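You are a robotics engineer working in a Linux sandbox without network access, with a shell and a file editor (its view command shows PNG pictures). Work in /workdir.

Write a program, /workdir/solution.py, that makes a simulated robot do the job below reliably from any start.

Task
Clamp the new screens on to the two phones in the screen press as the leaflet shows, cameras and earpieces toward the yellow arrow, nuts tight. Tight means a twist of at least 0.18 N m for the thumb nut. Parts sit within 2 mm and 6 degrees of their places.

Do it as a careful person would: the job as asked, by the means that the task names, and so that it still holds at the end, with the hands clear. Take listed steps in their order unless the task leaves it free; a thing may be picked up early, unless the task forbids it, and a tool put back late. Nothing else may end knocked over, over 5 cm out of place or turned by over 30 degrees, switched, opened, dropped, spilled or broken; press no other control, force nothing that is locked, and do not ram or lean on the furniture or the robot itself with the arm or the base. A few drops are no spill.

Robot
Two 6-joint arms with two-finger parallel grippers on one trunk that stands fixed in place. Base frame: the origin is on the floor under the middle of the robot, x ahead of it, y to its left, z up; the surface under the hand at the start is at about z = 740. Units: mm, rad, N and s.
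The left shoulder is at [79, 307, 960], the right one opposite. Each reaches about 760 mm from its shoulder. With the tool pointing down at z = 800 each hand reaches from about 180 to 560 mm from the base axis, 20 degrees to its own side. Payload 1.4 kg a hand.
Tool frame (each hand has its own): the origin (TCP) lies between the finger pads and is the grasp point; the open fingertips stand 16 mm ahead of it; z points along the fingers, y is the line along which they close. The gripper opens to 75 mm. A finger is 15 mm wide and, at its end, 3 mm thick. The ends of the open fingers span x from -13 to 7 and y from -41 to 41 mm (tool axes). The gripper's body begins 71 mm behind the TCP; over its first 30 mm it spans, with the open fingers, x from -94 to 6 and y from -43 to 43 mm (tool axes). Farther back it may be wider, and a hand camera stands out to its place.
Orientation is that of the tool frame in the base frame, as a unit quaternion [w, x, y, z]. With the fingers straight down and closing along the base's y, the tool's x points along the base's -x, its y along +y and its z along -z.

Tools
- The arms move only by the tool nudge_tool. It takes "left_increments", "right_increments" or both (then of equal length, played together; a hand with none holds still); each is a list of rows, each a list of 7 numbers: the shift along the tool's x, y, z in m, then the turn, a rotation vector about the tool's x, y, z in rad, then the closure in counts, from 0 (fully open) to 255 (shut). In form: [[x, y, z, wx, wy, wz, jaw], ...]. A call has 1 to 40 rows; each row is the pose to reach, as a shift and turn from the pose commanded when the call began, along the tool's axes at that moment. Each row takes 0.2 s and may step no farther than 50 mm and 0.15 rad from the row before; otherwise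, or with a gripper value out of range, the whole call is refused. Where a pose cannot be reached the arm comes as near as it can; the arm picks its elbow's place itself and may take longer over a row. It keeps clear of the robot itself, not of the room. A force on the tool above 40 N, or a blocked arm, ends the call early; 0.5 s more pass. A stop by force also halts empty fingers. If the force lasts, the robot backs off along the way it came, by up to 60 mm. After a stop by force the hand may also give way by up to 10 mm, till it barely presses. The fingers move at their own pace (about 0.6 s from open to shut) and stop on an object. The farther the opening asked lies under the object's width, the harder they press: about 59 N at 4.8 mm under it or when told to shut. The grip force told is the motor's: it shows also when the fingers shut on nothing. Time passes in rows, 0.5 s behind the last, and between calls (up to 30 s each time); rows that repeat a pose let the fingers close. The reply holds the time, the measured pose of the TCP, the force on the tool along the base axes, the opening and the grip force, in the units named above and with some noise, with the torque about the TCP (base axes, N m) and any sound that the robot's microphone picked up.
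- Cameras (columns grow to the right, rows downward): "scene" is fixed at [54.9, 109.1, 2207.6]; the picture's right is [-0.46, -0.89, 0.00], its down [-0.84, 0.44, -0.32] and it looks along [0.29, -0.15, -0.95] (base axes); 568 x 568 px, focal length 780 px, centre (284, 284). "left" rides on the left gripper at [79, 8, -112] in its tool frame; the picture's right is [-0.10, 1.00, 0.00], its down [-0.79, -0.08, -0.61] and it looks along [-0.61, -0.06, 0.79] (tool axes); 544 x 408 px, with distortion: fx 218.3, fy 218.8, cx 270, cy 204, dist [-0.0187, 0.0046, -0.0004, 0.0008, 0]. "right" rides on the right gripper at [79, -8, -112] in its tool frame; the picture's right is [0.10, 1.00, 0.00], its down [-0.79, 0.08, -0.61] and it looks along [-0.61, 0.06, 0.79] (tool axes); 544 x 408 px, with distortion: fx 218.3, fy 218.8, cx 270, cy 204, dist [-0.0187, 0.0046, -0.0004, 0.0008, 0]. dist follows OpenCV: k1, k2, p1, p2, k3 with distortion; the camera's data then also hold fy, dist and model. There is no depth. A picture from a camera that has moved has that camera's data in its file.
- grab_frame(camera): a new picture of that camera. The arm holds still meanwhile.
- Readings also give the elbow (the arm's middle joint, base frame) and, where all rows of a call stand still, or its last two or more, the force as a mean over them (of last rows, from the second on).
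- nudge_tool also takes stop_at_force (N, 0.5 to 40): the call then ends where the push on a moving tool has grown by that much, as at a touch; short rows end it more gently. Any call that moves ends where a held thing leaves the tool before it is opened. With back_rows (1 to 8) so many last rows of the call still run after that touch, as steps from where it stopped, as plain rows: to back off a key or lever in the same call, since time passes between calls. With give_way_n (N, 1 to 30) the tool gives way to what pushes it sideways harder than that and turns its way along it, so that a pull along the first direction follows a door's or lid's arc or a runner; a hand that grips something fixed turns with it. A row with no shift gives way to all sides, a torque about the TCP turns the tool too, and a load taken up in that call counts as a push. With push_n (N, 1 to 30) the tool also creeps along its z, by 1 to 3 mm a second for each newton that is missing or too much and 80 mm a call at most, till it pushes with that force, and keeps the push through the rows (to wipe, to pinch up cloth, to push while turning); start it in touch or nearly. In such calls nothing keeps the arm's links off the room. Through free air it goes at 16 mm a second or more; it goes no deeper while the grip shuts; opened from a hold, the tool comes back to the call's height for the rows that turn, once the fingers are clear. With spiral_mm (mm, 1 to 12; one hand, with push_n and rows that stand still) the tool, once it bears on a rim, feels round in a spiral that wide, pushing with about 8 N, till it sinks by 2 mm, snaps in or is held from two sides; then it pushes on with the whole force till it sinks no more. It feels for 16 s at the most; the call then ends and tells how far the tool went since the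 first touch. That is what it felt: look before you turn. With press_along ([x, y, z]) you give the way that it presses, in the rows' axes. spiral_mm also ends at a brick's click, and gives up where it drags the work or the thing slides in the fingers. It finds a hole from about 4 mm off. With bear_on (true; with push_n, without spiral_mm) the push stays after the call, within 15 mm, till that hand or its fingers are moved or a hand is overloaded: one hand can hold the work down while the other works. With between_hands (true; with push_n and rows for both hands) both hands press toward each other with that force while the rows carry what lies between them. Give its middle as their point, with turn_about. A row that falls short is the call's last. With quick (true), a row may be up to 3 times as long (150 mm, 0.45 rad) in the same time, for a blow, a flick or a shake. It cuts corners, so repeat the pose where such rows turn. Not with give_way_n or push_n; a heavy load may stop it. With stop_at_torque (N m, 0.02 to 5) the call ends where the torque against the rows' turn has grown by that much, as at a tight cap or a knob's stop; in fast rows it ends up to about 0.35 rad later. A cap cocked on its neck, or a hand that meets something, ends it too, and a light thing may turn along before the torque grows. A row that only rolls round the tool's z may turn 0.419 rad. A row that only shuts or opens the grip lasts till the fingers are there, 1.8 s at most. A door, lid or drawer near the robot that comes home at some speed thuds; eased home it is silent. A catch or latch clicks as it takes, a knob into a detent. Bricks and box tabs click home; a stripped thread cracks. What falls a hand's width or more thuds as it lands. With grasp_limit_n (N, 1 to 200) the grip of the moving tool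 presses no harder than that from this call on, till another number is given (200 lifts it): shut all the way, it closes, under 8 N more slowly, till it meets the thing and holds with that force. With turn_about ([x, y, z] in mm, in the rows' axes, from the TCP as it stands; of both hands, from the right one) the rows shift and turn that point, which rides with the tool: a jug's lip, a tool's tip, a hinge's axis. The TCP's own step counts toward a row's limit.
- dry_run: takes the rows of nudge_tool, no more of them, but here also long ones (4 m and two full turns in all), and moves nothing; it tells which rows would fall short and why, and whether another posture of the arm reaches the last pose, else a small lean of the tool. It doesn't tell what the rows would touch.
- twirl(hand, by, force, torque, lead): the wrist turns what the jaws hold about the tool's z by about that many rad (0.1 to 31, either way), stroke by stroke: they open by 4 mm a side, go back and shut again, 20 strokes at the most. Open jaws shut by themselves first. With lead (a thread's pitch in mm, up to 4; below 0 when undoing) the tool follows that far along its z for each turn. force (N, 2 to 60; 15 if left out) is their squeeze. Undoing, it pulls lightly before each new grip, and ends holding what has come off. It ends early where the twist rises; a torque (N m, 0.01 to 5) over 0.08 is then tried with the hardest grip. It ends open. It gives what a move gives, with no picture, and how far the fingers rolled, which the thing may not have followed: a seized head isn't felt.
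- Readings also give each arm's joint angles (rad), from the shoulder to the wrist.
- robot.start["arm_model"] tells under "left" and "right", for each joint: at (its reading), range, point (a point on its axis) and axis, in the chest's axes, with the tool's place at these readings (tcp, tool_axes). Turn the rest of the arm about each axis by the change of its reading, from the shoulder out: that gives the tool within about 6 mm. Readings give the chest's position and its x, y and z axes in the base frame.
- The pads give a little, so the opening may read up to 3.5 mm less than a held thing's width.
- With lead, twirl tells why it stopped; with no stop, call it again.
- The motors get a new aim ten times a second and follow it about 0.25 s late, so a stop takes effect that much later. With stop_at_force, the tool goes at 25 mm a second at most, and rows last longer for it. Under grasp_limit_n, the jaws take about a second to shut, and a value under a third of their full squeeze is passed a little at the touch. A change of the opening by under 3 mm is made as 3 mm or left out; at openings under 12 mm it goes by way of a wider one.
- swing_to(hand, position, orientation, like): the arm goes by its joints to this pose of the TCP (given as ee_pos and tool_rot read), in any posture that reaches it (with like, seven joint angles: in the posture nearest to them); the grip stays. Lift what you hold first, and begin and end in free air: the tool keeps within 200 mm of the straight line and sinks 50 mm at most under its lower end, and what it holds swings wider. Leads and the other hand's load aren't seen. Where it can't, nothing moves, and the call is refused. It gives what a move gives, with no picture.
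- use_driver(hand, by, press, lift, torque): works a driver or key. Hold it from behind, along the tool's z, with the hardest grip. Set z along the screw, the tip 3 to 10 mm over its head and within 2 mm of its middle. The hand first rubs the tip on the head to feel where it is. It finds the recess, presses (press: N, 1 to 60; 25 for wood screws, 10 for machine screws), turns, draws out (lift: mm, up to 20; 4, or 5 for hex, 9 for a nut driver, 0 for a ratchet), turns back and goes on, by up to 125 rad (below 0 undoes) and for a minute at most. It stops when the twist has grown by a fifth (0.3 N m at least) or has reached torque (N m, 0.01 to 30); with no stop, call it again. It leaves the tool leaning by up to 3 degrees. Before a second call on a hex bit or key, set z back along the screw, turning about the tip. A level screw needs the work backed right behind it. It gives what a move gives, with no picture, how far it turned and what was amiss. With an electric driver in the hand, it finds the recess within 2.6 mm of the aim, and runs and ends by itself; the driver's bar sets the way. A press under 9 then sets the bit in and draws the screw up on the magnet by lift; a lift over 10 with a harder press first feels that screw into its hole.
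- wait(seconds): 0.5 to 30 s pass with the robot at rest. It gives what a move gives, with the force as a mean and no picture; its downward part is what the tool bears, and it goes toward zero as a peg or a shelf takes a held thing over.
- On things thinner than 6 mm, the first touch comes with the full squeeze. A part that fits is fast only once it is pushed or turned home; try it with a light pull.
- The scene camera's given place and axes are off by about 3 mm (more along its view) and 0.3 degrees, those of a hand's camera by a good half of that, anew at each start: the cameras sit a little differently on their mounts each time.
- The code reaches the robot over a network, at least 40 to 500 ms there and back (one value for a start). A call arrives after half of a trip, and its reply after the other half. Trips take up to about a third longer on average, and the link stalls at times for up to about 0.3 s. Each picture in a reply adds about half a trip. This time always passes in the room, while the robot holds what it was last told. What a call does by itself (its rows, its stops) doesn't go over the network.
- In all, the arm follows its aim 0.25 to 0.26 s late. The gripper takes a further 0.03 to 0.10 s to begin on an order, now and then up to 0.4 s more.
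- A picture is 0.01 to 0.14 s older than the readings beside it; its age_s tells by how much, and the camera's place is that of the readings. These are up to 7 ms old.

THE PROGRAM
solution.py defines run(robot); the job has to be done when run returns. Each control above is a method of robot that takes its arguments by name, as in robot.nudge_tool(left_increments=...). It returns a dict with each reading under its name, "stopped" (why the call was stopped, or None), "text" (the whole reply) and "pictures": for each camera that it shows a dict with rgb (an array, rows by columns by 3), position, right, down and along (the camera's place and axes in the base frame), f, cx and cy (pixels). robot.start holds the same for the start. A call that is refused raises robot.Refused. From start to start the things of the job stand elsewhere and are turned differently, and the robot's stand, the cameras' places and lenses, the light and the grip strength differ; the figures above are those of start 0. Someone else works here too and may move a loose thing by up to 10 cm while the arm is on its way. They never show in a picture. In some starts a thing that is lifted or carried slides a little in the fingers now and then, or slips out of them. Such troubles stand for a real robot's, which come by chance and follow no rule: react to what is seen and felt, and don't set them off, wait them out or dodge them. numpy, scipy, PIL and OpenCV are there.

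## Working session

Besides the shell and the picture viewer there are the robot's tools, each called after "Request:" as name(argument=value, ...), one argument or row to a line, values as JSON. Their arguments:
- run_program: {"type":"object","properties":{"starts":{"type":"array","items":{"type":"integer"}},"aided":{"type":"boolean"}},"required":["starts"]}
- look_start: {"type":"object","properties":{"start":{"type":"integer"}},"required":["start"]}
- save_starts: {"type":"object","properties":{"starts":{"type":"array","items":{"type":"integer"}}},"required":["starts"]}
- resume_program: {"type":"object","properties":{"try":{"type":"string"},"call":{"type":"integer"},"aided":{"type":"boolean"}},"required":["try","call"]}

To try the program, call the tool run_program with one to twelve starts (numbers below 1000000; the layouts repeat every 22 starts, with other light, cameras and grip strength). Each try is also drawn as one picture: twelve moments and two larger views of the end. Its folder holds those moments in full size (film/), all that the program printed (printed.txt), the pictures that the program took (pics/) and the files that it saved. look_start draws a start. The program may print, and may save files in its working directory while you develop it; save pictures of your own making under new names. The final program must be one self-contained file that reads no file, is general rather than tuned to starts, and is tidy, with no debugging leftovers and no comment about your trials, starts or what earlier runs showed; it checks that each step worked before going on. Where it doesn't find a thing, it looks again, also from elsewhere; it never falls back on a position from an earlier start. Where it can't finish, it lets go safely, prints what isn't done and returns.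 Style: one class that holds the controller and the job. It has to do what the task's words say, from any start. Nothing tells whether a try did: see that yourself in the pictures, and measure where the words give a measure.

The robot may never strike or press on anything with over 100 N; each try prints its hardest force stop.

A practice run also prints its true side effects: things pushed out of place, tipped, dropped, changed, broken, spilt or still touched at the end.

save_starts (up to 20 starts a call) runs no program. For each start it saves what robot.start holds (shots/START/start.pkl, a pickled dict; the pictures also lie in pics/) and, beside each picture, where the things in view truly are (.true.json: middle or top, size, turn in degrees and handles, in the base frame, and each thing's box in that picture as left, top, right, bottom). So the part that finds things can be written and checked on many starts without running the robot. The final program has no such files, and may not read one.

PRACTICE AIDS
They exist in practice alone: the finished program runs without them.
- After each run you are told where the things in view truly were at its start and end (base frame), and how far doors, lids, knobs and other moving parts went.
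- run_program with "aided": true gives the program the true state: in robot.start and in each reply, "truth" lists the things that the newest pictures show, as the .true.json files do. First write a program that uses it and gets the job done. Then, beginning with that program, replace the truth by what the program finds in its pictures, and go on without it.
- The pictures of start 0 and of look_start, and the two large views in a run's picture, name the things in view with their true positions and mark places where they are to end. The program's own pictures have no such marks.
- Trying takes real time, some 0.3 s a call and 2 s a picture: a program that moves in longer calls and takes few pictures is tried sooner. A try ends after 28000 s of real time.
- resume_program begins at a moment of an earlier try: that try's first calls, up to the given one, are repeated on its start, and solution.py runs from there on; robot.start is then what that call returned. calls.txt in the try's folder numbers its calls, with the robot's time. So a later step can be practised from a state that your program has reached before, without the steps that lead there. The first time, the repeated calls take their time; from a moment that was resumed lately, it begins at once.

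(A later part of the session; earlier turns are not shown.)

Request:
run_program(
  starts=[179,180,181,182,183,184,185,186,187,188,189,190],
)

```text
start 179: the program ran to its end; ended at 1824 s after 689 calls; force stops 0; side effects: none; picture: runs/066_start179/film.png
truly, at the start (base frame, mm): screen press middle [451.0, -200.0, 777.0], turned -102.0 degrees; blue phone mould middle [542.0, -54.0, 757.0], turned -114.0 degrees; screenless blue phone middle [463.0, 112.0, 760.0], turned -104.0 degrees; black phone screen middle [610.0, 74.0, 758.0], turned -104.0 degrees; pressure pad middle [339.0, -16.0, 750.0], turned -80.0 degrees; pressure bar middle [256.0, -164.0, 751.0], turned -11.0 degrees; red phone mould middle [461.0, -355.0, 757.0], turned -96.0 degrees; screenless red phone middle [256.0, -436.0, 760.0], turned -103.0 degrees; white phone screen middle [404.0, -469.0, 758.0], turned -103.0 degrees; pressure pad middle [252.0, -325.0, 750.0], turned -108.0 degrees; pressure bar middle [311.0, -172.0, 751.0], turned -8.0 degrees; thumb nut middle [606.0, -213.0, 754.0], turned 142.0 degrees; thumb nut middle [596.0, -343.0, 754.0], turned -91.0 degrees; thumb nut middle [584.0, -288.0, 754.0], turned -136.0 degrees; thumb nut middle [541.0, -468.0, 754.0], turned -62.0 degrees; return box right front ear middle [431.0, 366.0, 748.0], turned to 0.0 degrees (shut 90.0, open 0.0)
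truly, at the end (base frame, mm): screen press middle [451.0, -200.0, 777.0], turned -102.0 degrees; blue phone mould middle [460.0, -155.0, 771.0], turned -102.0 degrees; screenless blue phone middle [460.0, -155.0, 771.0], turned -102.0 degrees; black phone screen middle [460.0, -155.0, 776.0], turned -103.0 degrees; pressure pad middle [460.0, -155.0, 780.0], turned -102.0 degrees; pressure bar middle [441.0, -245.0, 789.0], turned -102.0 degrees; red phone mould middle [441.0, -246.0, 771.0], turned -102.0 degrees; screenless red phone middle [441.0, -245.0, 771.0], turned -102.0 degrees; white phone screen middle [441.0, -245.0, 776.0], turned -102.0 degrees; pressure pad middle [441.0, -245.0, 780.0], turned -102.0 degrees; pressure bar middle [461.0, -156.0, 789.0], turned -102.0 degrees; thumb nut middle [539.0, -172.0, 802.0], turned 56.0 degrees; thumb nut middle [520.0, -262.0, 802.0], turned -172.0 degrees; thumb nut middle [383.0, -139.0, 802.0], turned -58.0 degrees; thumb nut middle [363.0, -228.0, 802.0], turned 27.0 degrees; beige parts mat middle [330.0, -452.0, 752.0], turned -103.0 degrees
truly, parts that move: return box right front ear turns from 90 (shut) to 0 (open) degrees: 0 at the start, 0 to 0 on the way, 0 at the end; return box inner wall turns from 90 (shut) to 0 (open) degrees: 0 at the start, 0 to 0 on the way, 0 at the end
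Both screens are clamped on, and all four nuts are tight.

start 180: the program ran to its end; ended at 1885 s after 766 calls; force stops 0; side effects: none; picture: runs/066_start180/film.png
truly, at the start (base frame, mm): screen press middle [469.0, -188.0, 767.0], turned -101.0 degrees; blue phone mould middle [526.0, -34.0, 746.0], turned -93.0 degrees; screenless blue phone middle [388.0, 105.0, 750.0], turned -100.0 degrees; black phone screen middle [538.0, 80.0, 748.0], turned -100.0 degrees; pressure pad middle [337.0, 4.0, 739.0], turned -105.0 degrees; pressure bar middle [270.0, -147.0, 741.0], turned -7.0 degrees; red phone mould middle [501.0, -352.0, 746.0], turned -103.0 degrees; screenless red phone middle [271.0, -449.0, 750.0], turned -99.0 degrees; white phone screen middle [421.0, -472.0, 748.0], turned -99.0 degrees; pressure pad middle [328.0, -321.0, 739.0], turned -110.0 degrees; pressure bar middle [333.0, -147.0, 741.0], turned -9.0 degrees; thumb nut middle [637.0, -148.0, 744.0], turned -87.0 degrees; thumb nut middle [664.0, -58.0, 744.0], turned -23.0 degrees; thumb nut middle [617.0, -199.0, 744.0], turned -71.0 degrees; thumb nut middle [604.0, -468.0, 744.0], turned -17.0 degrees; beige parts mat middle [346.0, -461.0, 741.0], turned -99.0 degrees
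truly, at the end (base frame, mm): screen press middle [469.0, -188.0, 767.0], turned -101.0 degrees; blue phone mould middle [477.0, -143.0, 760.0], turned -101.0 degrees; screenless blue phone middle [477.0, -142.0, 761.0], turned -101.0 degrees; black phone screen middle [477.0, -142.0, 765.0], turned -101.0 degrees; pressure pad middle [478.0, -142.0, 770.0], turned -101.0 degrees; pressure bar middle [461.0, -233.0, 779.0], turned -101.0 degrees; red phone mould middle [460.0, -233.0, 760.0], turned -101.0 degrees; screenless red phone middle [460.0, -233.0, 761.0], turned -101.0 degrees; white phone screen middle [460.0, -233.0, 765.0], turned -102.0 degrees; pressure pad middle [460.0, -233.0, 770.0], turned -101.0 degrees; pressure bar middle [477.0, -143.0, 778.0], turned -101.0 degrees; thumb nut middle [556.0, -158.0, 791.0], turned 178.0 degrees; thumb nut middle [399.0, -128.0, 792.0], turned -47.0 degrees; thumb nut middle [539.0, -248.0, 791.0], turned -171.0 degrees; thumb nut middle [382.0, -218.0, 792.0], turned -18.0 degrees; beige parts mat middle [346.0, -461.0, 741.0], turned -99.0 degrees
truly, parts that move: return box inner wall turns from 90 (shut) to 0 (open) degrees: 0 at the start, 0 to 0 on the way, 0 at the end
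Trying again: the bar is not where it was.
Both screens are clamped on, and all four nuts are tight.

start 181: the program ran to its end; ended at 2516 s after 889 calls; force stops 0; side effects: none; picture: runs/066_start181/film.png
truly, at the start (base frame, mm): screen press middle [494.0, -185.0, 773.0], turned -102.0 degrees; blue phone mould middle [552.0, -34.0, 752.0], turned -97.0 degrees; screenless blue phone middle [423.0, 151.0, 756.0], turned -108.0 degrees; black phone screen middle [567.0, 104.0, 754.0], turned -108.0 degrees; pressure pad middle [378.0, 1.0, 745.0], turned -96.0 degrees; pressure bar middle [283.0, -152.0, 747.0], turned -19.0 degrees; red phone mould middle [478.0, -358.0, 752.0], turned -108.0 degrees; screenless red phone middle [281.0, -423.0, 756.0], turned -103.0 degrees; white phone screen middle [429.0, -456.0, 754.0], turned -103.0 degrees; pressure pad middle [306.0, -318.0, 745.0], turned -109.0 degrees; pressure bar middle [349.0, -157.0, 747.0], turned -14.0 degrees; thumb nut middle [683.0, -110.0, 750.0], turned -114.0 degrees; thumb nut middle [643.0, -191.0, 750.0], turned -109.0 degrees; thumb nut middle [645.0, -476.0, 750.0], turned 106.0 degrees; thumb nut middle [620.0, -370.0, 750.0], turned 126.0 degrees; beige parts mat middle [355.0, -440.0, 747.0], turned -103.0 degrees
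truly, at the end (base frame, mm): screen press middle [494.0, -185.0, 773.0], turned -102.0 degrees; blue phone mould middle [503.0, -140.0, 766.0], turned -102.0 degrees; screenless blue phone middle [503.0, -140.0, 767.0], turned -102.0 degrees; black phone screen middle [503.0, -140.0, 771.0], turned -103.0 degrees; pressure pad middle [503.0, -139.0, 776.0], turned -102.0 degrees; pressure bar middle [484.0, -230.0, 785.0], turned -102.0 degrees; red phone mould middle [484.0, -230.0, 766.0], turned -102.0 degrees; screenless red phone middle [484.0, -230.0, 767.0], turned -102.0 degrees; white phone screen middle [484.0, -230.0, 771.0], turned -102.0 degrees; pressure pad middle [484.0, -230.0, 776.0], turned -102.0 degrees; pressure bar middle [503.0, -140.0, 785.0], turned -102.0 degrees; thumb nut middle [425.0, -123.0, 798.0], turned -160.0 degrees; thumb nut middle [582.0, -157.0, 798.0], turned -174.0 degrees; thumb nut middle [406.0, -213.0, 798.0], turned 82.0 degrees; thumb nut middle [562.0, -247.0, 798.0], turned 50.0 degrees; beige parts mat middle [355.0, -440.0, 747.0], turned -103.0 degrees
truly, parts that move: return box right front ear turns from 90 (shut) to 0 (open) degrees: 0 at the start, 0 to 0 on the way, 0 at the end
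Trying again: stopped in row 6 (right hand): the held thing left the tool; the commanded pose is now the measured one.
Trying again: stopped in row 14 (left hand): the held thing left the tool; the commanded pose is now the measured one.
Trying again: stopped in row 13 (left hand): the held thing left the tool; the commanded pose is now the measured one.
Trying again: stopped in row 26 (right hand): the held thing left the tool; the commanded pose is now the measured one.
Trying again: stopped in row 10 (right hand): the held thing left the tool; the commanded pose is now the measured one.
Trying again: stopped in row 7 (right hand): the held thing left the tool; the commanded pose is now the measured one.
Both screens are clamped on, and all four nuts are tight.

start 182: the program ran to its end; ended at 1972 s after 698 calls; force stops 0; side effects: none; picture: runs/066_start182/film.png
truly, at the start (base frame, mm): screen press middle [420.0, -162.0, 762.0], turned -8.0 degrees; blue phone mould middle [502.0, -5.0, 741.0], turned -96.0 degrees; screenless blue phone middle [417.0, 127.0, 745.0], turned -90.0 degrees; black phone screen middle [569.0, 128.0, 743.0], turned -90.0 degrees; pressure pad middle [314.0, 19.0, 734.0], turned -112.0 degrees; pressure bar middle [203.0, -136.0, 735.0], turned -1.0 degrees; red phone mould middle [419.0, -314.0, 741.0], turned -99.0 degrees; screenless red phone middle [247.0, -412.0, 745.0], turned -98.0 degrees; white phone screen middle [398.0, -434.0, 743.0], turned -98.0 degrees; pressure pad middle [221.0, -281.0, 734.0], turned -98.0 degrees; pressure bar middle [291.0, -128.0, 735.0], turned -1.0 degrees; thumb nut middle [579.0, -104.0, 738.0], turned -106.0 degrees; thumb nut middle [547.0, -174.0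, 738.0], turned -90.0 degrees; thumb nut middle [560.0, -322.0, 738.0], turned -163.0 degrees; thumb nut middle [439.0, -530.0, 738.0], turned 34.0 degrees; beige parts mat middle [322.0, -423.0, 736.0], turned -98.0 degrees
truly, at the end (base frame, mm): screen press middle [420.0, -162.0, 762.0], turned -8.0 degrees; blue phone mould middle [374.0, -157.0, 755.0], turned -8.0 degrees; screenless blue phone middle [374.0, -157.0, 756.0], turned -8.0 degrees; black phone screen middle [374.0, -157.0, 760.0], turned -8.0 degrees; pressure pad middle [465.0, -170.0, 765.0], turned 172.0 degrees; pressure bar middle [374.0, -156.0, 773.0], turned -8.0 degrees; red phone mould middle [465.0, -169.0, 755.0], turned -8.0 degrees; screenless red phone middle [465.0, -169.0, 756.0], turned -8.0 degrees; white phone screen middle [465.0, -169.0, 760.0], turned -8.0 degrees; pressure pad middle [374.0, -157.0, 765.0], turned -8.0 degrees; pressure bar middle [465.0, -169.0, 773.0], turned -8.0 degrees; thumb nut middle [477.0, -90.0, 786.0], turned -114.0 degrees; thumb nut middle [386.0, -77.0, 786.0], turned 169.0 degrees; thumb nut middle [454.0, -248.0, 786.0], turned 167.0 degrees; thumb nut middle [363.0, -235.0, 786.0], turned 101.0 degrees; beige parts mat middle [322.0, -423.0, 736.0], turned -98.0 degrees
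truly, parts that move: return box right front ear turns from 90 (shut) to 0 (open) degrees: 0 at the start, 0 to 0 on the way, 0 at the end
Both screens are clamped on, and all four nuts are tight.

start 183: the program ran to its end; ended at 1965 s after 726 calls; force stops 0; side effects: none; picture: runs/066_start183/film.png
truly, at the start (base frame, mm): screen press middle [397.0, -122.0, 778.0], turned -99.0 degrees; blue phone mould middle [510.0, 240.0, 757.0], turned 78.0 degrees; screenless blue phone middle [321.0, 164.0, 761.0], turned -99.0 degrees; black phone screen middle [471.0, 140.0, 759.0], turned -99.0 degrees; pressure pad middle [399.0, 30.0, 750.0], turned 88.0 degrees; pressure bar middle [214.0, -50.0, 751.0], turned -11.0 degrees; red phone mould middle [410.0, -269.0, 757.0], turned -98.0 degrees; screenless red phone middle [231.0, -418.0, 761.0], turned -87.0 degrees; white phone screen middle [383.0, -409.0, 759.0], turned -87.0 degrees; pressure pad middle [241.0, -247.0, 750.0], turned -99.0 degrees; pressure bar middle [265.0, -81.0, 751.0], turned -10.0 degrees; thumb nut middle [573.0, -141.0, 754.0], turned -93.0 degrees; thumb nut middle [520.0, 14.0, 754.0], turned 2.0 degrees; thumb nut middle [542.0, -219.0, 754.0], turned -146.0 degrees; thumb nut middle [527.0, -332.0, 754.0], turned 163.0 degrees; brown parts mat middle [396.0, 152.0, 752.0], turned -99.0 degrees
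truly, at the end (base frame, mm): screen press middle [397.0, -122.0, 778.0], turned -99.0 degrees; blue phone mould middle [404.0, -76.0, 771.0], turned 81.0 degrees; screenless blue phone middle [405.0, -76.0, 772.0], turned -99.0 degrees; black phone screen middle [405.0, -76.0, 776.0], turned -99.0 degrees; pressure pad middle [404.0, -76.0, 781.0], turned 81.0 degrees; pressure bar middle [390.0, -168.0, 789.0], turned -99.0 degrees; red phone mould middle [390.0, -168.0, 771.0], turned -99.0 degrees; screenless red phone middle [390.0, -167.0, 772.0], turned -99.0 degrees; white phone screen middle [389.0, -168.0, 776.0], turned -100.0 degrees; pressure pad middle [390.0, -167.0, 781.0], turned -99.0 degrees; pressure bar middle [405.0, -76.0, 789.0], turned -99.0 degrees; thumb nut middle [484.0, -89.0, 802.0], turned 178.0 degrees; thumb nut middle [326.0, -64.0, 802.0], turned -107.0 degrees; thumb nut middle [469.0, -180.0, 802.0], turned -117.0 degrees; thumb nut middle [311.0, -154.0, 802.0], turned 77.0 degrees; beige parts mat middle [307.0, -413.0, 752.0], turned -87.0 degrees
truly, parts that move: return box right front ear turns from 90 (shut) to 0 (open) degrees: 0 at the start, 0 to 0 on the way, 0 at the end
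Both screens are clamped on, and all four nuts are tight.

start 184: the program ran to its end; ended at 1837 s after 739 calls; force stops 0; side effects: none; picture: runs/066_start184/film.png
truly, at the start (base frame, mm): screen press middle [485.0, -144.0, 768.0], turned -105.0 degrees; blue phone mould middle [553.0, 13.0, 748.0], turned -104.0 degrees; screenless blue phone middle [459.0, 165.0, 751.0], turned -106.0 degrees; black phone screen middle [605.0, 122.0, 749.0], turned -106.0 degrees; pressure pad middle [382.0, 58.0, 741.0], turned -101.0 degrees; pressure bar middle [293.0, -101.0, 742.0], turned -10.0 degrees; red phone mould middle [487.0, -297.0, 748.0], turned -104.0 degrees; screenless red phone middle [304.0, -424.0, 751.0], turned -102.0 degrees; white phone screen middle [453.0, -456.0, 749.0], turned -102.0 degrees; pressure pad middle [312.0, -292.0, 741.0], turned -102.0 degrees; pressure bar middle [347.0, -101.0, 742.0], turned -14.0 degrees; thumb nut middle [681.0, -38.0, 745.0], turned 97.0 degrees; thumb nut middle [649.0, -168.0, 745.0], turned -122.0 degrees; thumb nut middle [614.0, -404.0, 745.0], turned 4.0 degrees; thumb nut middle [613.0, -244.0, 745.0], turned -168.0 degrees; green cable box middle [476.0, 331.0, 749.0], turned -107.0 degrees
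truly, at the end (base frame, mm): screen press middle [485.0, -144.0, 768.0], turned -105.0 degrees; blue phone mould middle [497.0, -99.0, 762.0], turned -106.0 degrees; screenless blue phone middle [497.0, -99.0, 762.0], turned -106.0 degrees; black phone screen middle [497.0, -99.0, 767.0], turned -106.0 degrees; pressure pad middle [497.0, -99.0, 771.0], turned -105.0 degrees; pressure bar middle [473.0, -188.0, 780.0], turned -105.0 degrees; red phone mould middle [473.0, -188.0, 762.0], turned -106.0 degrees; screenless red phone middle [472.0, -188.0, 762.0], turned -106.0 degrees; white phone screen middle [472.0, -188.0, 767.0], turned -106.0 degrees; pressure pad middle [473.0, -188.0, 771.0], turned -106.0 degrees; pressure bar middle [497.0, -100.0, 780.0], turned -105.0 degrees; thumb nut middle [421.0, -78.0, 793.0], turned 58.0 degrees; thumb nut middle [575.0, -121.0, 793.0], turned 174.0 degrees; thumb nut middle [396.0, -167.0, 793.0], turned -20.0 degrees; thumb nut middle [550.0, -210.0, 793.0], turned 118.0 degrees; beige parts mat middle [378.0, -440.0, 743.0], turned -102.0 degrees
truly, parts that move: return box right front ear turns from 90 (shut) to 0 (open) degrees: 0 at the start, 0 to 0 on the way, 0 at the end
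Trying again: stopped in row 3 (left hand): the held thing left the tool; the commanded pose is now the measured one.
Both screens are clamped on, and all four nuts are tight.

start 185: the program ran to its end; ended at 1883 s after 735 calls; force stops 0; side effects: none; picture: runs/066_start185/film.png
truly, at the start (base frame, mm): screen press middle [449.0, -138.0, 770.0], turned -104.0 degrees; blue phone mould middle [510.0, 25.0, 749.0], turned -100.0 degrees; screenless blue phone middle [472.0, 181.0, 753.0], turned -90.0 degrees; black phone screen middle [624.0, 182.0, 751.0], turned -90.0 degrees; pressure pad middle [310.0, 60.0, 742.0], turned -105.0 degrees; pressure bar middle [244.0, -72.0, 743.0], turned -5.0 degrees; red phone mould middle [459.0, -287.0, 749.0], turned -100.0 degrees; screenless red phone middle [264.0, -426.0, 753.0], turned -84.0 degrees; white phone screen middle [415.0, -411.0, 751.0], turned -84.0 degrees; pressure pad middle [267.0, -260.0, 742.0], turned -90.0 degrees; pressure bar middle [303.0, -98.0, 743.0], turned -16.0 degrees; thumb nut middle [629.0, -57.0, 746.0], turned -123.0 degrees; thumb nut middle [583.0, -218.0, 746.0], turned -75.0 degrees; thumb nut middle [668.0, 31.0, 746.0], turned -40.0 degrees; thumb nut middle [615.0, -168.0, 746.0], turned 115.0 degrees; green cable box middle [409.0, 338.0, 750.0], turned -103.0 degrees
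truly, at the end (base frame, mm): screen press middle [449.0, -138.0, 770.0], turned -104.0 degrees; blue phone mould middle [459.0, -94.0, 763.0], turned -104.0 degrees; screenless blue phone middle [459.0, -93.0, 764.0], turned -104.0 degrees; black phone screen middle [459.0, -93.0, 768.0], turned -105.0 degrees; pressure pad middle [459.0, -93.0, 773.0], turned 76.0 degrees; pressure bar middle [459.0, -94.0, 781.0], turned -104.0 degrees; red phone mould middle [437.0, -183.0, 763.0], turned -104.0 degrees; screenless red phone middle [437.0, -183.0, 764.0], turned -104.0 degrees; white phone screen middle [437.0, -184.0, 768.0], turned -104.0 degrees; pressure pad middle [437.0, -183.0, 773.0], turned -104.0 degrees; pressure bar middle [437.0, -183.0, 781.0], turned -104.0 degrees; thumb nut middle [538.0, -113.0, 794.0], turned 121.0 degrees; thumb nut middle [515.0, -202.0, 794.0], turned 171.0 degrees; thumb nut middle [382.0, -75.0, 794.0], turned -140.0 degrees; thumb nut middle [360.0, -164.0, 794.0], turned 52.0 degrees; beige parts mat middle [339.0, -419.0, 744.0], turned -84.0 degrees
truly, parts that move: return box right front ear turns from 90 (shut) to 0 (open) degrees: 0 at the start, 0 to 0 on the way, 0 at the end; return box front wall turns from 90 (shut) to 0 (open) degrees: -0 at the start, -0 to -0 on the way, -0 at the end
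Both screens are clamped on, and all four nuts are tight.

start 186: the program ran to its end; ended at 2228 s after 860 calls; force stops 0; side effects: none; picture: runs/066_start186/film.png
truly, at the start (base frame, mm): screen press middle [490.0, -179.0, 767.0], turned -99.0 degrees; blue phone mould middle [549.0, -40.0, 746.0], turned -101.0 degrees; screenless blue phone middle [405.0, 99.0, 750.0], turned -102.0 degrees; black phone screen middle [554.0, 66.0, 748.0], turned -102.0 degrees; pressure pad middle [341.0, -4.0, 739.0], turned -99.0 degrees; pressure bar middle [274.0, -137.0, 740.0], turned -12.0 degrees; red phone mould middle [497.0, -348.0, 746.0], turned -100.0 degrees; screenless red phone middle [351.0, -430.0, 750.0], turned -111.0 degrees; white phone screen middle [492.0, -485.0, 748.0], turned -111.0 degrees; pressure pad middle [312.0, -306.0, 739.0], turned -94.0 degrees; pressure bar middle [338.0, -146.0, 740.0], turned -6.0 degrees; thumb nut middle [707.0, 100.0, 743.0], turned -164.0 degrees; thumb nut middle [670.0, 40.0, 743.0], turned 86.0 degrees; thumb nut middle [642.0, -164.0, 743.0], turned -99.0 degrees; thumb nut middle [628.0, -242.0, 743.0], turned -113.0 degrees; return box right front ear middle [446.0, 379.0, 737.0], turned to 0.0 degrees (shut 90.0, open 0.0)
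truly, at the end (base frame, mm): screen press middle [490.0, -179.0, 767.0], turned -99.0 degrees; blue phone mould middle [496.0, -134.0, 760.0], turned -99.0 degrees; screenless blue phone middle [497.0, -134.0, 761.0], turned -99.0 degrees; black phone screen middle [497.0, -134.0, 765.0], turned -99.0 degrees; pressure pad middle [496.0, -134.0, 770.0], turned -99.0 degrees; pressure bar middle [482.0, -224.0, 778.0], turned -99.0 degrees; red phone mould middle [482.0, -225.0, 760.0], turned -99.0 degrees; screenless red phone middle [481.0, -225.0, 761.0], turned -99.0 degrees; white phone screen middle [482.0, -225.0, 765.0], turned -99.0 degrees; pressure pad middle [482.0, -225.0, 770.0], turned -99.0 degrees; pressure bar middle [496.0, -134.0, 778.0], turned -99.0 degrees; thumb nut middle [418.0, -121.0, 791.0], turned 107.0 degrees; thumb nut middle [403.0, -212.0, 791.0], turned 17.0 degrees; thumb nut middle [576.0, -146.0, 791.0], turned 179.0 degrees; thumb nut middle [561.0, -237.0, 791.0], turned 152.0 degrees; beige parts mat middle [422.0, -457.0, 741.0], turned -111.0 degrees
truly, parts that move: return box right front ear turns from 90 (shut) to 0 (open) degrees: 0 at the start, 0 to 0 on the way, 0 at the end
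Trying again: stopped in row 11 (right hand): the held thing left the tool; the commanded pose is now the measured one.
Both screens are clamped on, and all four nuts are tight.

start 187: the program ran to its end; ended at 1879 s after 699 calls; force stops 0; side effects: none; picture: runs/066_start187/film.png
truly, at the start (base frame, mm): screen press middle [421.0, -76.0, 766.0], turned -92.0 degrees; blue phone mould middle [460.0, 66.0, 745.0], turned -95.0 degrees; screenless blue phone middle [325.0, 194.0, 749.0], turned -90.0 degrees; black phone screen middle [477.0, 193.0, 747.0], turned -90.0 degrees; pressure pad middle [270.0, 80.0, 738.0], turned -100.0 degrees; pressure bar middle [226.0, -77.0, 740.0], turned -6.0 degrees; red phone mould middle [489.0, -231.0, 745.0], turned -90.0 degrees; screenless red phone middle [290.0, -339.0, 749.0], turned -96.0 degrees; white phone screen middle [441.0, -355.0, 747.0], turned -96.0 degrees; pressure pad middle [305.0, -232.0, 738.0], turned -98.0 degrees; pressure bar middle [278.0, -72.0, 740.0], turned -2.0 degrees; thumb nut middle [607.0, 146.0, 743.0], turned -71.0 degrees; thumb nut middle [583.0, -322.0, 743.0], turned 83.0 degrees; thumb nut middle [597.0, 6.0, 743.0], turned 161.0 degrees; thumb nut middle [606.0, -104.0, 743.0], turned 166.0 degrees; beige parts mat middle [366.0, -347.0, 740.0], turned -96.0 degrees
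truly, at the end (base frame, mm): screen press middle [421.0, -76.0, 766.0], turned -92.0 degrees; blue phone mould middle [422.0, -30.0, 759.0], turned -92.0 degrees; screenless blue phone middle [422.0, -30.0, 760.0], turned -92.0 degrees; black phone screen middle [422.0, -31.0, 764.0], turned -92.0 degrees; pressure pad middle [422.0, -30.0, 769.0], turned 88.0 degrees; pressure bar middle [419.0, -123.0, 777.0], turned -92.0 degrees; red phone mould middle [419.0, -123.0, 759.0], turned -92.0 degrees; screenless red phone middle [419.0, -123.0, 760.0], turned -92.0 degrees; white phone screen middle [419.0, -123.0, 764.0], turned -92.0 degrees; pressure pad middle [419.0, -123.0, 769.0], turned -92.0 degrees; pressure bar middle [422.0, -31.0, 778.0], turned -92.0 degrees; thumb nut middle [342.0, -28.0, 791.0], turned -73.0 degrees; thumb nut middle [340.0, -120.0, 791.0], turned -48.0 degrees; thumb nut middle [502.0, -33.0, 790.0], turned 108.0 degrees; thumb nut middle [500.0, -125.0, 790.0], turned 87.0 degrees; beige parts mat middle [366.0, -347.0, 740.0], turned -96.0 degrees
Both screens are clamped on, and all four nuts are tight.

start 188: the program ran to its end; ended at 1761 s after 673 calls; force stops 0; side effects: none; picture: runs/066_start188/film.png
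truly, at the start (base frame, mm): screen press middle [392.0, -173.0, 777.0], turned -103.0 degrees; blue phone mould middle [459.0, -11.0, 756.0], turned -84.0 degrees; screenless blue phone middle [310.0, 146.0, 760.0], turned -93.0 degrees; black phone screen middle [462.0, 138.0, 758.0], turned -93.0 degrees; pressure pad middle [284.0, 39.0, 749.0], turned 84.0 degrees; pressure bar middle [193.0, -131.0, 750.0], turned -6.0 degrees; red phone mould middle [461.0, -357.0, 756.0], turned 78.0 degrees; screenless red phone middle [285.0, -445.0, 760.0], turned -95.0 degrees; white phone screen middle [436.0, -459.0, 758.0], turned -95.0 degrees; pressure pad middle [238.0, -308.0, 749.0], turned -100.0 degrees; pressure bar middle [254.0, -150.0, 750.0], turned -9.0 degrees; thumb nut middle [585.0, 91.0, 753.0], turned -99.0 degrees; thumb nut middle [573.0, -149.0, 753.0], turned 171.0 degrees; thumb nut middle [529.0, -211.0, 753.0], turned 148.0 degrees; thumb nut middle [531.0, -270.0, 753.0], turned -103.0 degrees; beige parts mat middle [360.0, -452.0, 751.0], turned -95.0 degrees
truly, at the end (base frame, mm): screen press middle [392.0, -173.0, 777.0], turned -103.0 degrees; blue phone mould middle [402.0, -129.0, 770.0], turned -103.0 degrees; screenless blue phone middle [402.0, -129.0, 771.0], turned -103.0 degrees; black phone screen middle [402.0, -129.0, 775.0], turned -103.0 degrees; pressure pad middle [402.0, -128.0, 780.0], turned 77.0 degrees; pressure bar middle [402.0, -128.0, 788.0], turned -103.0 degrees; red phone mould middle [382.0, -218.0, 770.0], turned 77.0 degrees; screenless red phone middle [382.0, -219.0, 771.0], turned -103.0 degrees; white phone screen middle [382.0, -218.0, 775.0], turned -103.0 degrees; pressure pad middle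 [382.0, -218.0, 780.0], turned -102.0 degrees; pressure bar middle [382.0, -218.0, 788.0], turned -102.0 degrees; thumb nut middle [324.0, -111.0, 801.0], turned -90.0 degrees; thumb nut middle [480.0, -146.0, 801.0], turned 83.0 degrees; thumb nut middle [304.0, -201.0, 801.0], turned 32.0 degrees; thumb nut middle [460.0, -235.0, 801.0], turned 125.0 degrees; beige parts mat middle [360.0, -452.0, 751.0], turned -95.0 degrees
truly, parts that move: return box right front ear turns from 90 (shut) to 0 (open) degrees: 0 at the start, 0 to 0 on the way, 0 at the end; return box inner wall turns from 90 (shut) to 0 (open) degrees: 0 at the start, 0 to 0 on the way, 0 at the end
Trying again: the red mould is not where it was.
Both screens are clamped on, and all four nuts are tight.

start 189: the program ran to its end; ended at 1976 s after 706 calls; force stops 0; side effects: none; picture: runs/066_start189/film.png
truly, at the start (base frame, mm): screen press middle [409.0, -101.0, 781.0], turned -99.0 degrees; blue phone mould middle [471.0, 93.0, 760.0], turned -101.0 degrees; screenless blue phone middle [394.0, 226.0, 764.0], turned -103.0 degrees; black phone screen middle [543.0, 193.0, 762.0], turned -103.0 degrees; pressure pad middle [270.0, 74.0, 753.0], turned -93.0 degrees; pressure bar middle [222.0, -87.0, 754.0], turned -7.0 degrees; red phone mould middle [508.0, -288.0, 760.0], turned -102.0 degrees; screenless red phone middle [364.0, -383.0, 764.0], turned -108.0 degrees; white phone screen middle [508.0, -430.0, 762.0], turned -108.0 degrees; pressure pad middle [233.0, -246.0, 753.0], turned 89.0 degrees; pressure bar middle [273.0, -79.0, 754.0], turned -8.0 degrees; thumb nut middle [610.0, 11.0, 757.0], turned -42.0 degrees; thumb nut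 middle [527.0, -216.0, 757.0], turned -89.0 degrees; thumb nut middle [549.0, -134.0, 757.0], turned -67.0 degrees; thumb nut middle [605.0, -76.0, 757.0], turned 73.0 degrees; green cable box middle [357.0, 364.0, 761.0], turned -101.0 degrees
truly, at the end (base frame, mm): screen press middle [409.0, -101.0, 781.0], turned -99.0 degrees; blue phone mould middle [416.0, -55.0, 774.0], turned -99.0 degrees; screenless blue phone middle [416.0, -55.0, 775.0], turned -99.0 degrees; black phone screen middle [415.0, -55.0, 779.0], turned -99.0 degrees; pressure pad middle [416.0, -54.0, 784.0], turned -99.0 degrees; pressure bar middle [402.0, -146.0, 792.0], turned -99.0 degrees; red phone mould middle [401.0, -147.0, 774.0], turned -99.0 degrees; screenless red phone middle [401.0, -147.0, 775.0], turned -99.0 degrees; white phone screen middle [401.0, -146.0, 779.0], turned -99.0 degrees; pressure pad middle [401.0, -146.0, 784.0], turned 81.0 degrees; pressure bar middle [416.0, -55.0, 792.0], turned -99.0 degrees; thumb nut middle [337.0, -43.0, 805.0], turned -26.0 degrees; thumb nut middle [323.0, -134.0, 805.0], turned 179.0 degrees; thumb nut middle [481.0, -159.0, 805.0], turned -60.0 degrees; thumb nut middle [495.0, -68.0, 805.0], turned -37.0 degrees; green cable box middle [357.0, 364.0, 761.0], turned -101.0 degrees
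Both screens are clamped on, and all four nuts are tight.

start 190: the program ran to its end; ended at 2298 s after 967 calls; force stops 0; side effects: none; picture: runs/066_start190/film.png
truly, at the start (base frame, mm): screen press middle [484.0, -128.0, 771.0], turned -101.0 degrees; blue phone mould middle [574.0, 43.0, 750.0], turned -111.0 degrees; screenless blue phone middle [486.0, 191.0, 754.0], turned -98.0 degrees; black phone screen middle [637.0, 169.0, 752.0], turned -98.0 degrees; pressure pad middle [365.0, 85.0, 743.0], turned -72.0 degrees; pressure bar middle [297.0, -122.0, 744.0], turned 173.0 degrees; red phone mould middle [527.0, -290.0, 750.0], turned -92.0 degrees; screenless red phone middle [311.0, -401.0, 754.0], turned -94.0 degrees; white phone screen middle [463.0, -411.0, 752.0], turned -94.0 degrees; pressure pad middle [301.0, -293.0, 743.0], turned -92.0 degrees; pressure bar middle [347.0, -106.0, 744.0], turned -5.0 degrees; thumb nut middle [674.0, -56.0, 747.0], turned -102.0 degrees; thumb nut middle [650.0, -113.0, 747.0], turned -116.0 degrees; thumb nut middle [629.0, -189.0, 747.0], turned -117.0 degrees; thumb nut middle [587.0, -438.0, 747.0], turned -16.0 degrees; return box right front ear middle [411.0, 428.0, 741.0], turned to 0.0 degrees (shut 90.0, open 0.0)
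truly, at the end (base frame, mm): screen press middle [484.0, -128.0, 771.0], turned -101.0 degrees; blue phone mould middle [492.0, -83.0, 764.0], turned -101.0 degrees; screenless blue phone middle [493.0, -84.0, 765.0], turned -101.0 degrees; black phone screen middle [493.0, -84.0, 769.0], turned -101.0 degrees; pressure pad middle [492.0, -83.0, 774.0], turned -101.0 degrees; pressure bar middle [476.0, -173.0, 782.0], turned 79.0 degrees; red phone mould middle [475.0, -173.0, 764.0], turned -101.0 degrees; screenless red phone middle [475.0, -173.0, 765.0], turned -101.0 degrees; white phone screen middle [475.0, -173.0, 769.0], turned -101.0 degrees; pressure pad middle [475.0, -173.0, 774.0], turned -101.0 degrees; pressure bar middle [493.0, -83.0, 782.0], turned -101.0 degrees; thumb nut middle [414.0, -68.0, 795.0], turned -142.0 degrees; thumb nut middle [571.0, -98.0, 795.0], turned 164.0 degrees; thumb nut middle [554.0, -188.0, 795.0], turned 154.0 degrees; thumb nut middle [397.0, -159.0, 795.0], turned -25.0 degrees; beige parts mat middle [387.0, -406.0, 745.0], turned -94.0 degrees
truly, parts that move: return box right front ear turns from 90 (shut) to 0 (open) degrees: 0 at the start, 0 to 0 on the way, 0 at the end
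Trying again: stopped in row 13 (right hand): the held thing left the tool; the commanded pose is now the measured one.
Trying again: stopped in row 8 (right hand): the held thing left the tool; the commanded pose is now the measured one.
Trying again: the black screen is not where it was.
Trying again: the fingers missed the black screen.
Trying again: the black screen is not where it was.
Trying again: the black screen is not where it was.
Trying again: the black screen is not where it was.
Trying again: the black screen is not where it was.
Trying again: the black screen is not where it was.
Trying again: the black screen is not where it was.
Both screens are clamped on, and all four nuts are tight.
```

View /workdir/runs/066_start190/film.png

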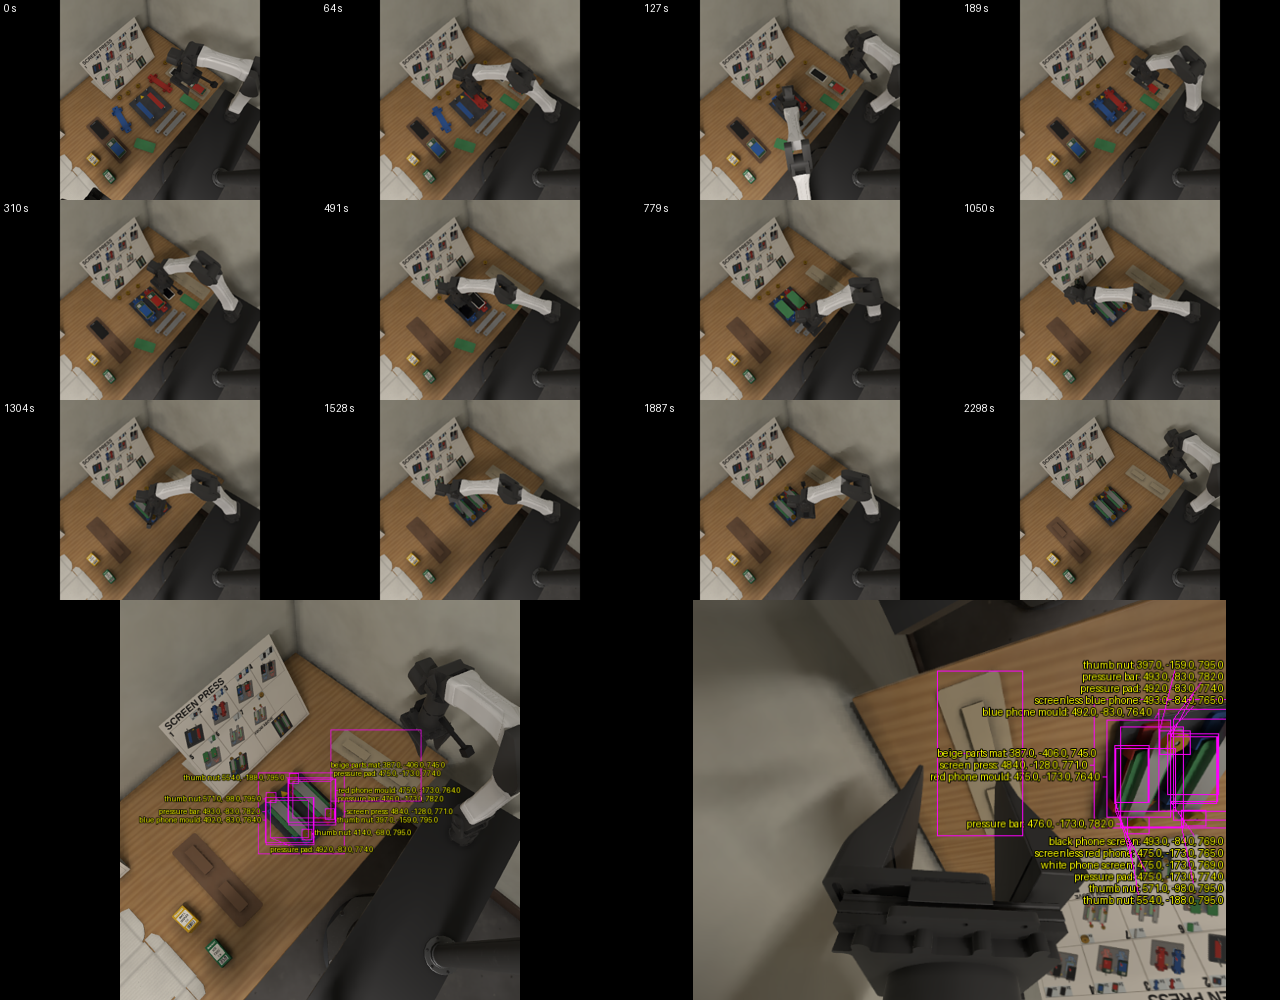

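```bash
cd /workdir && cmp solution.py runs/066_start190/solution.py && echo same; grep -c "left the tool" runs/066_*/printed.txt | grep -v ":0"; grep -n "open(\|pickle\|imwrite\|truth\|debug" solution.py; grep -c "^class " solution.py
```

```text
same
runs/066_start181/printed.txt:6
runs/066_start184/printed.txt:1
runs/066_start186/printed.txt:1
runs/066_start190/printed.txt:2
1
```

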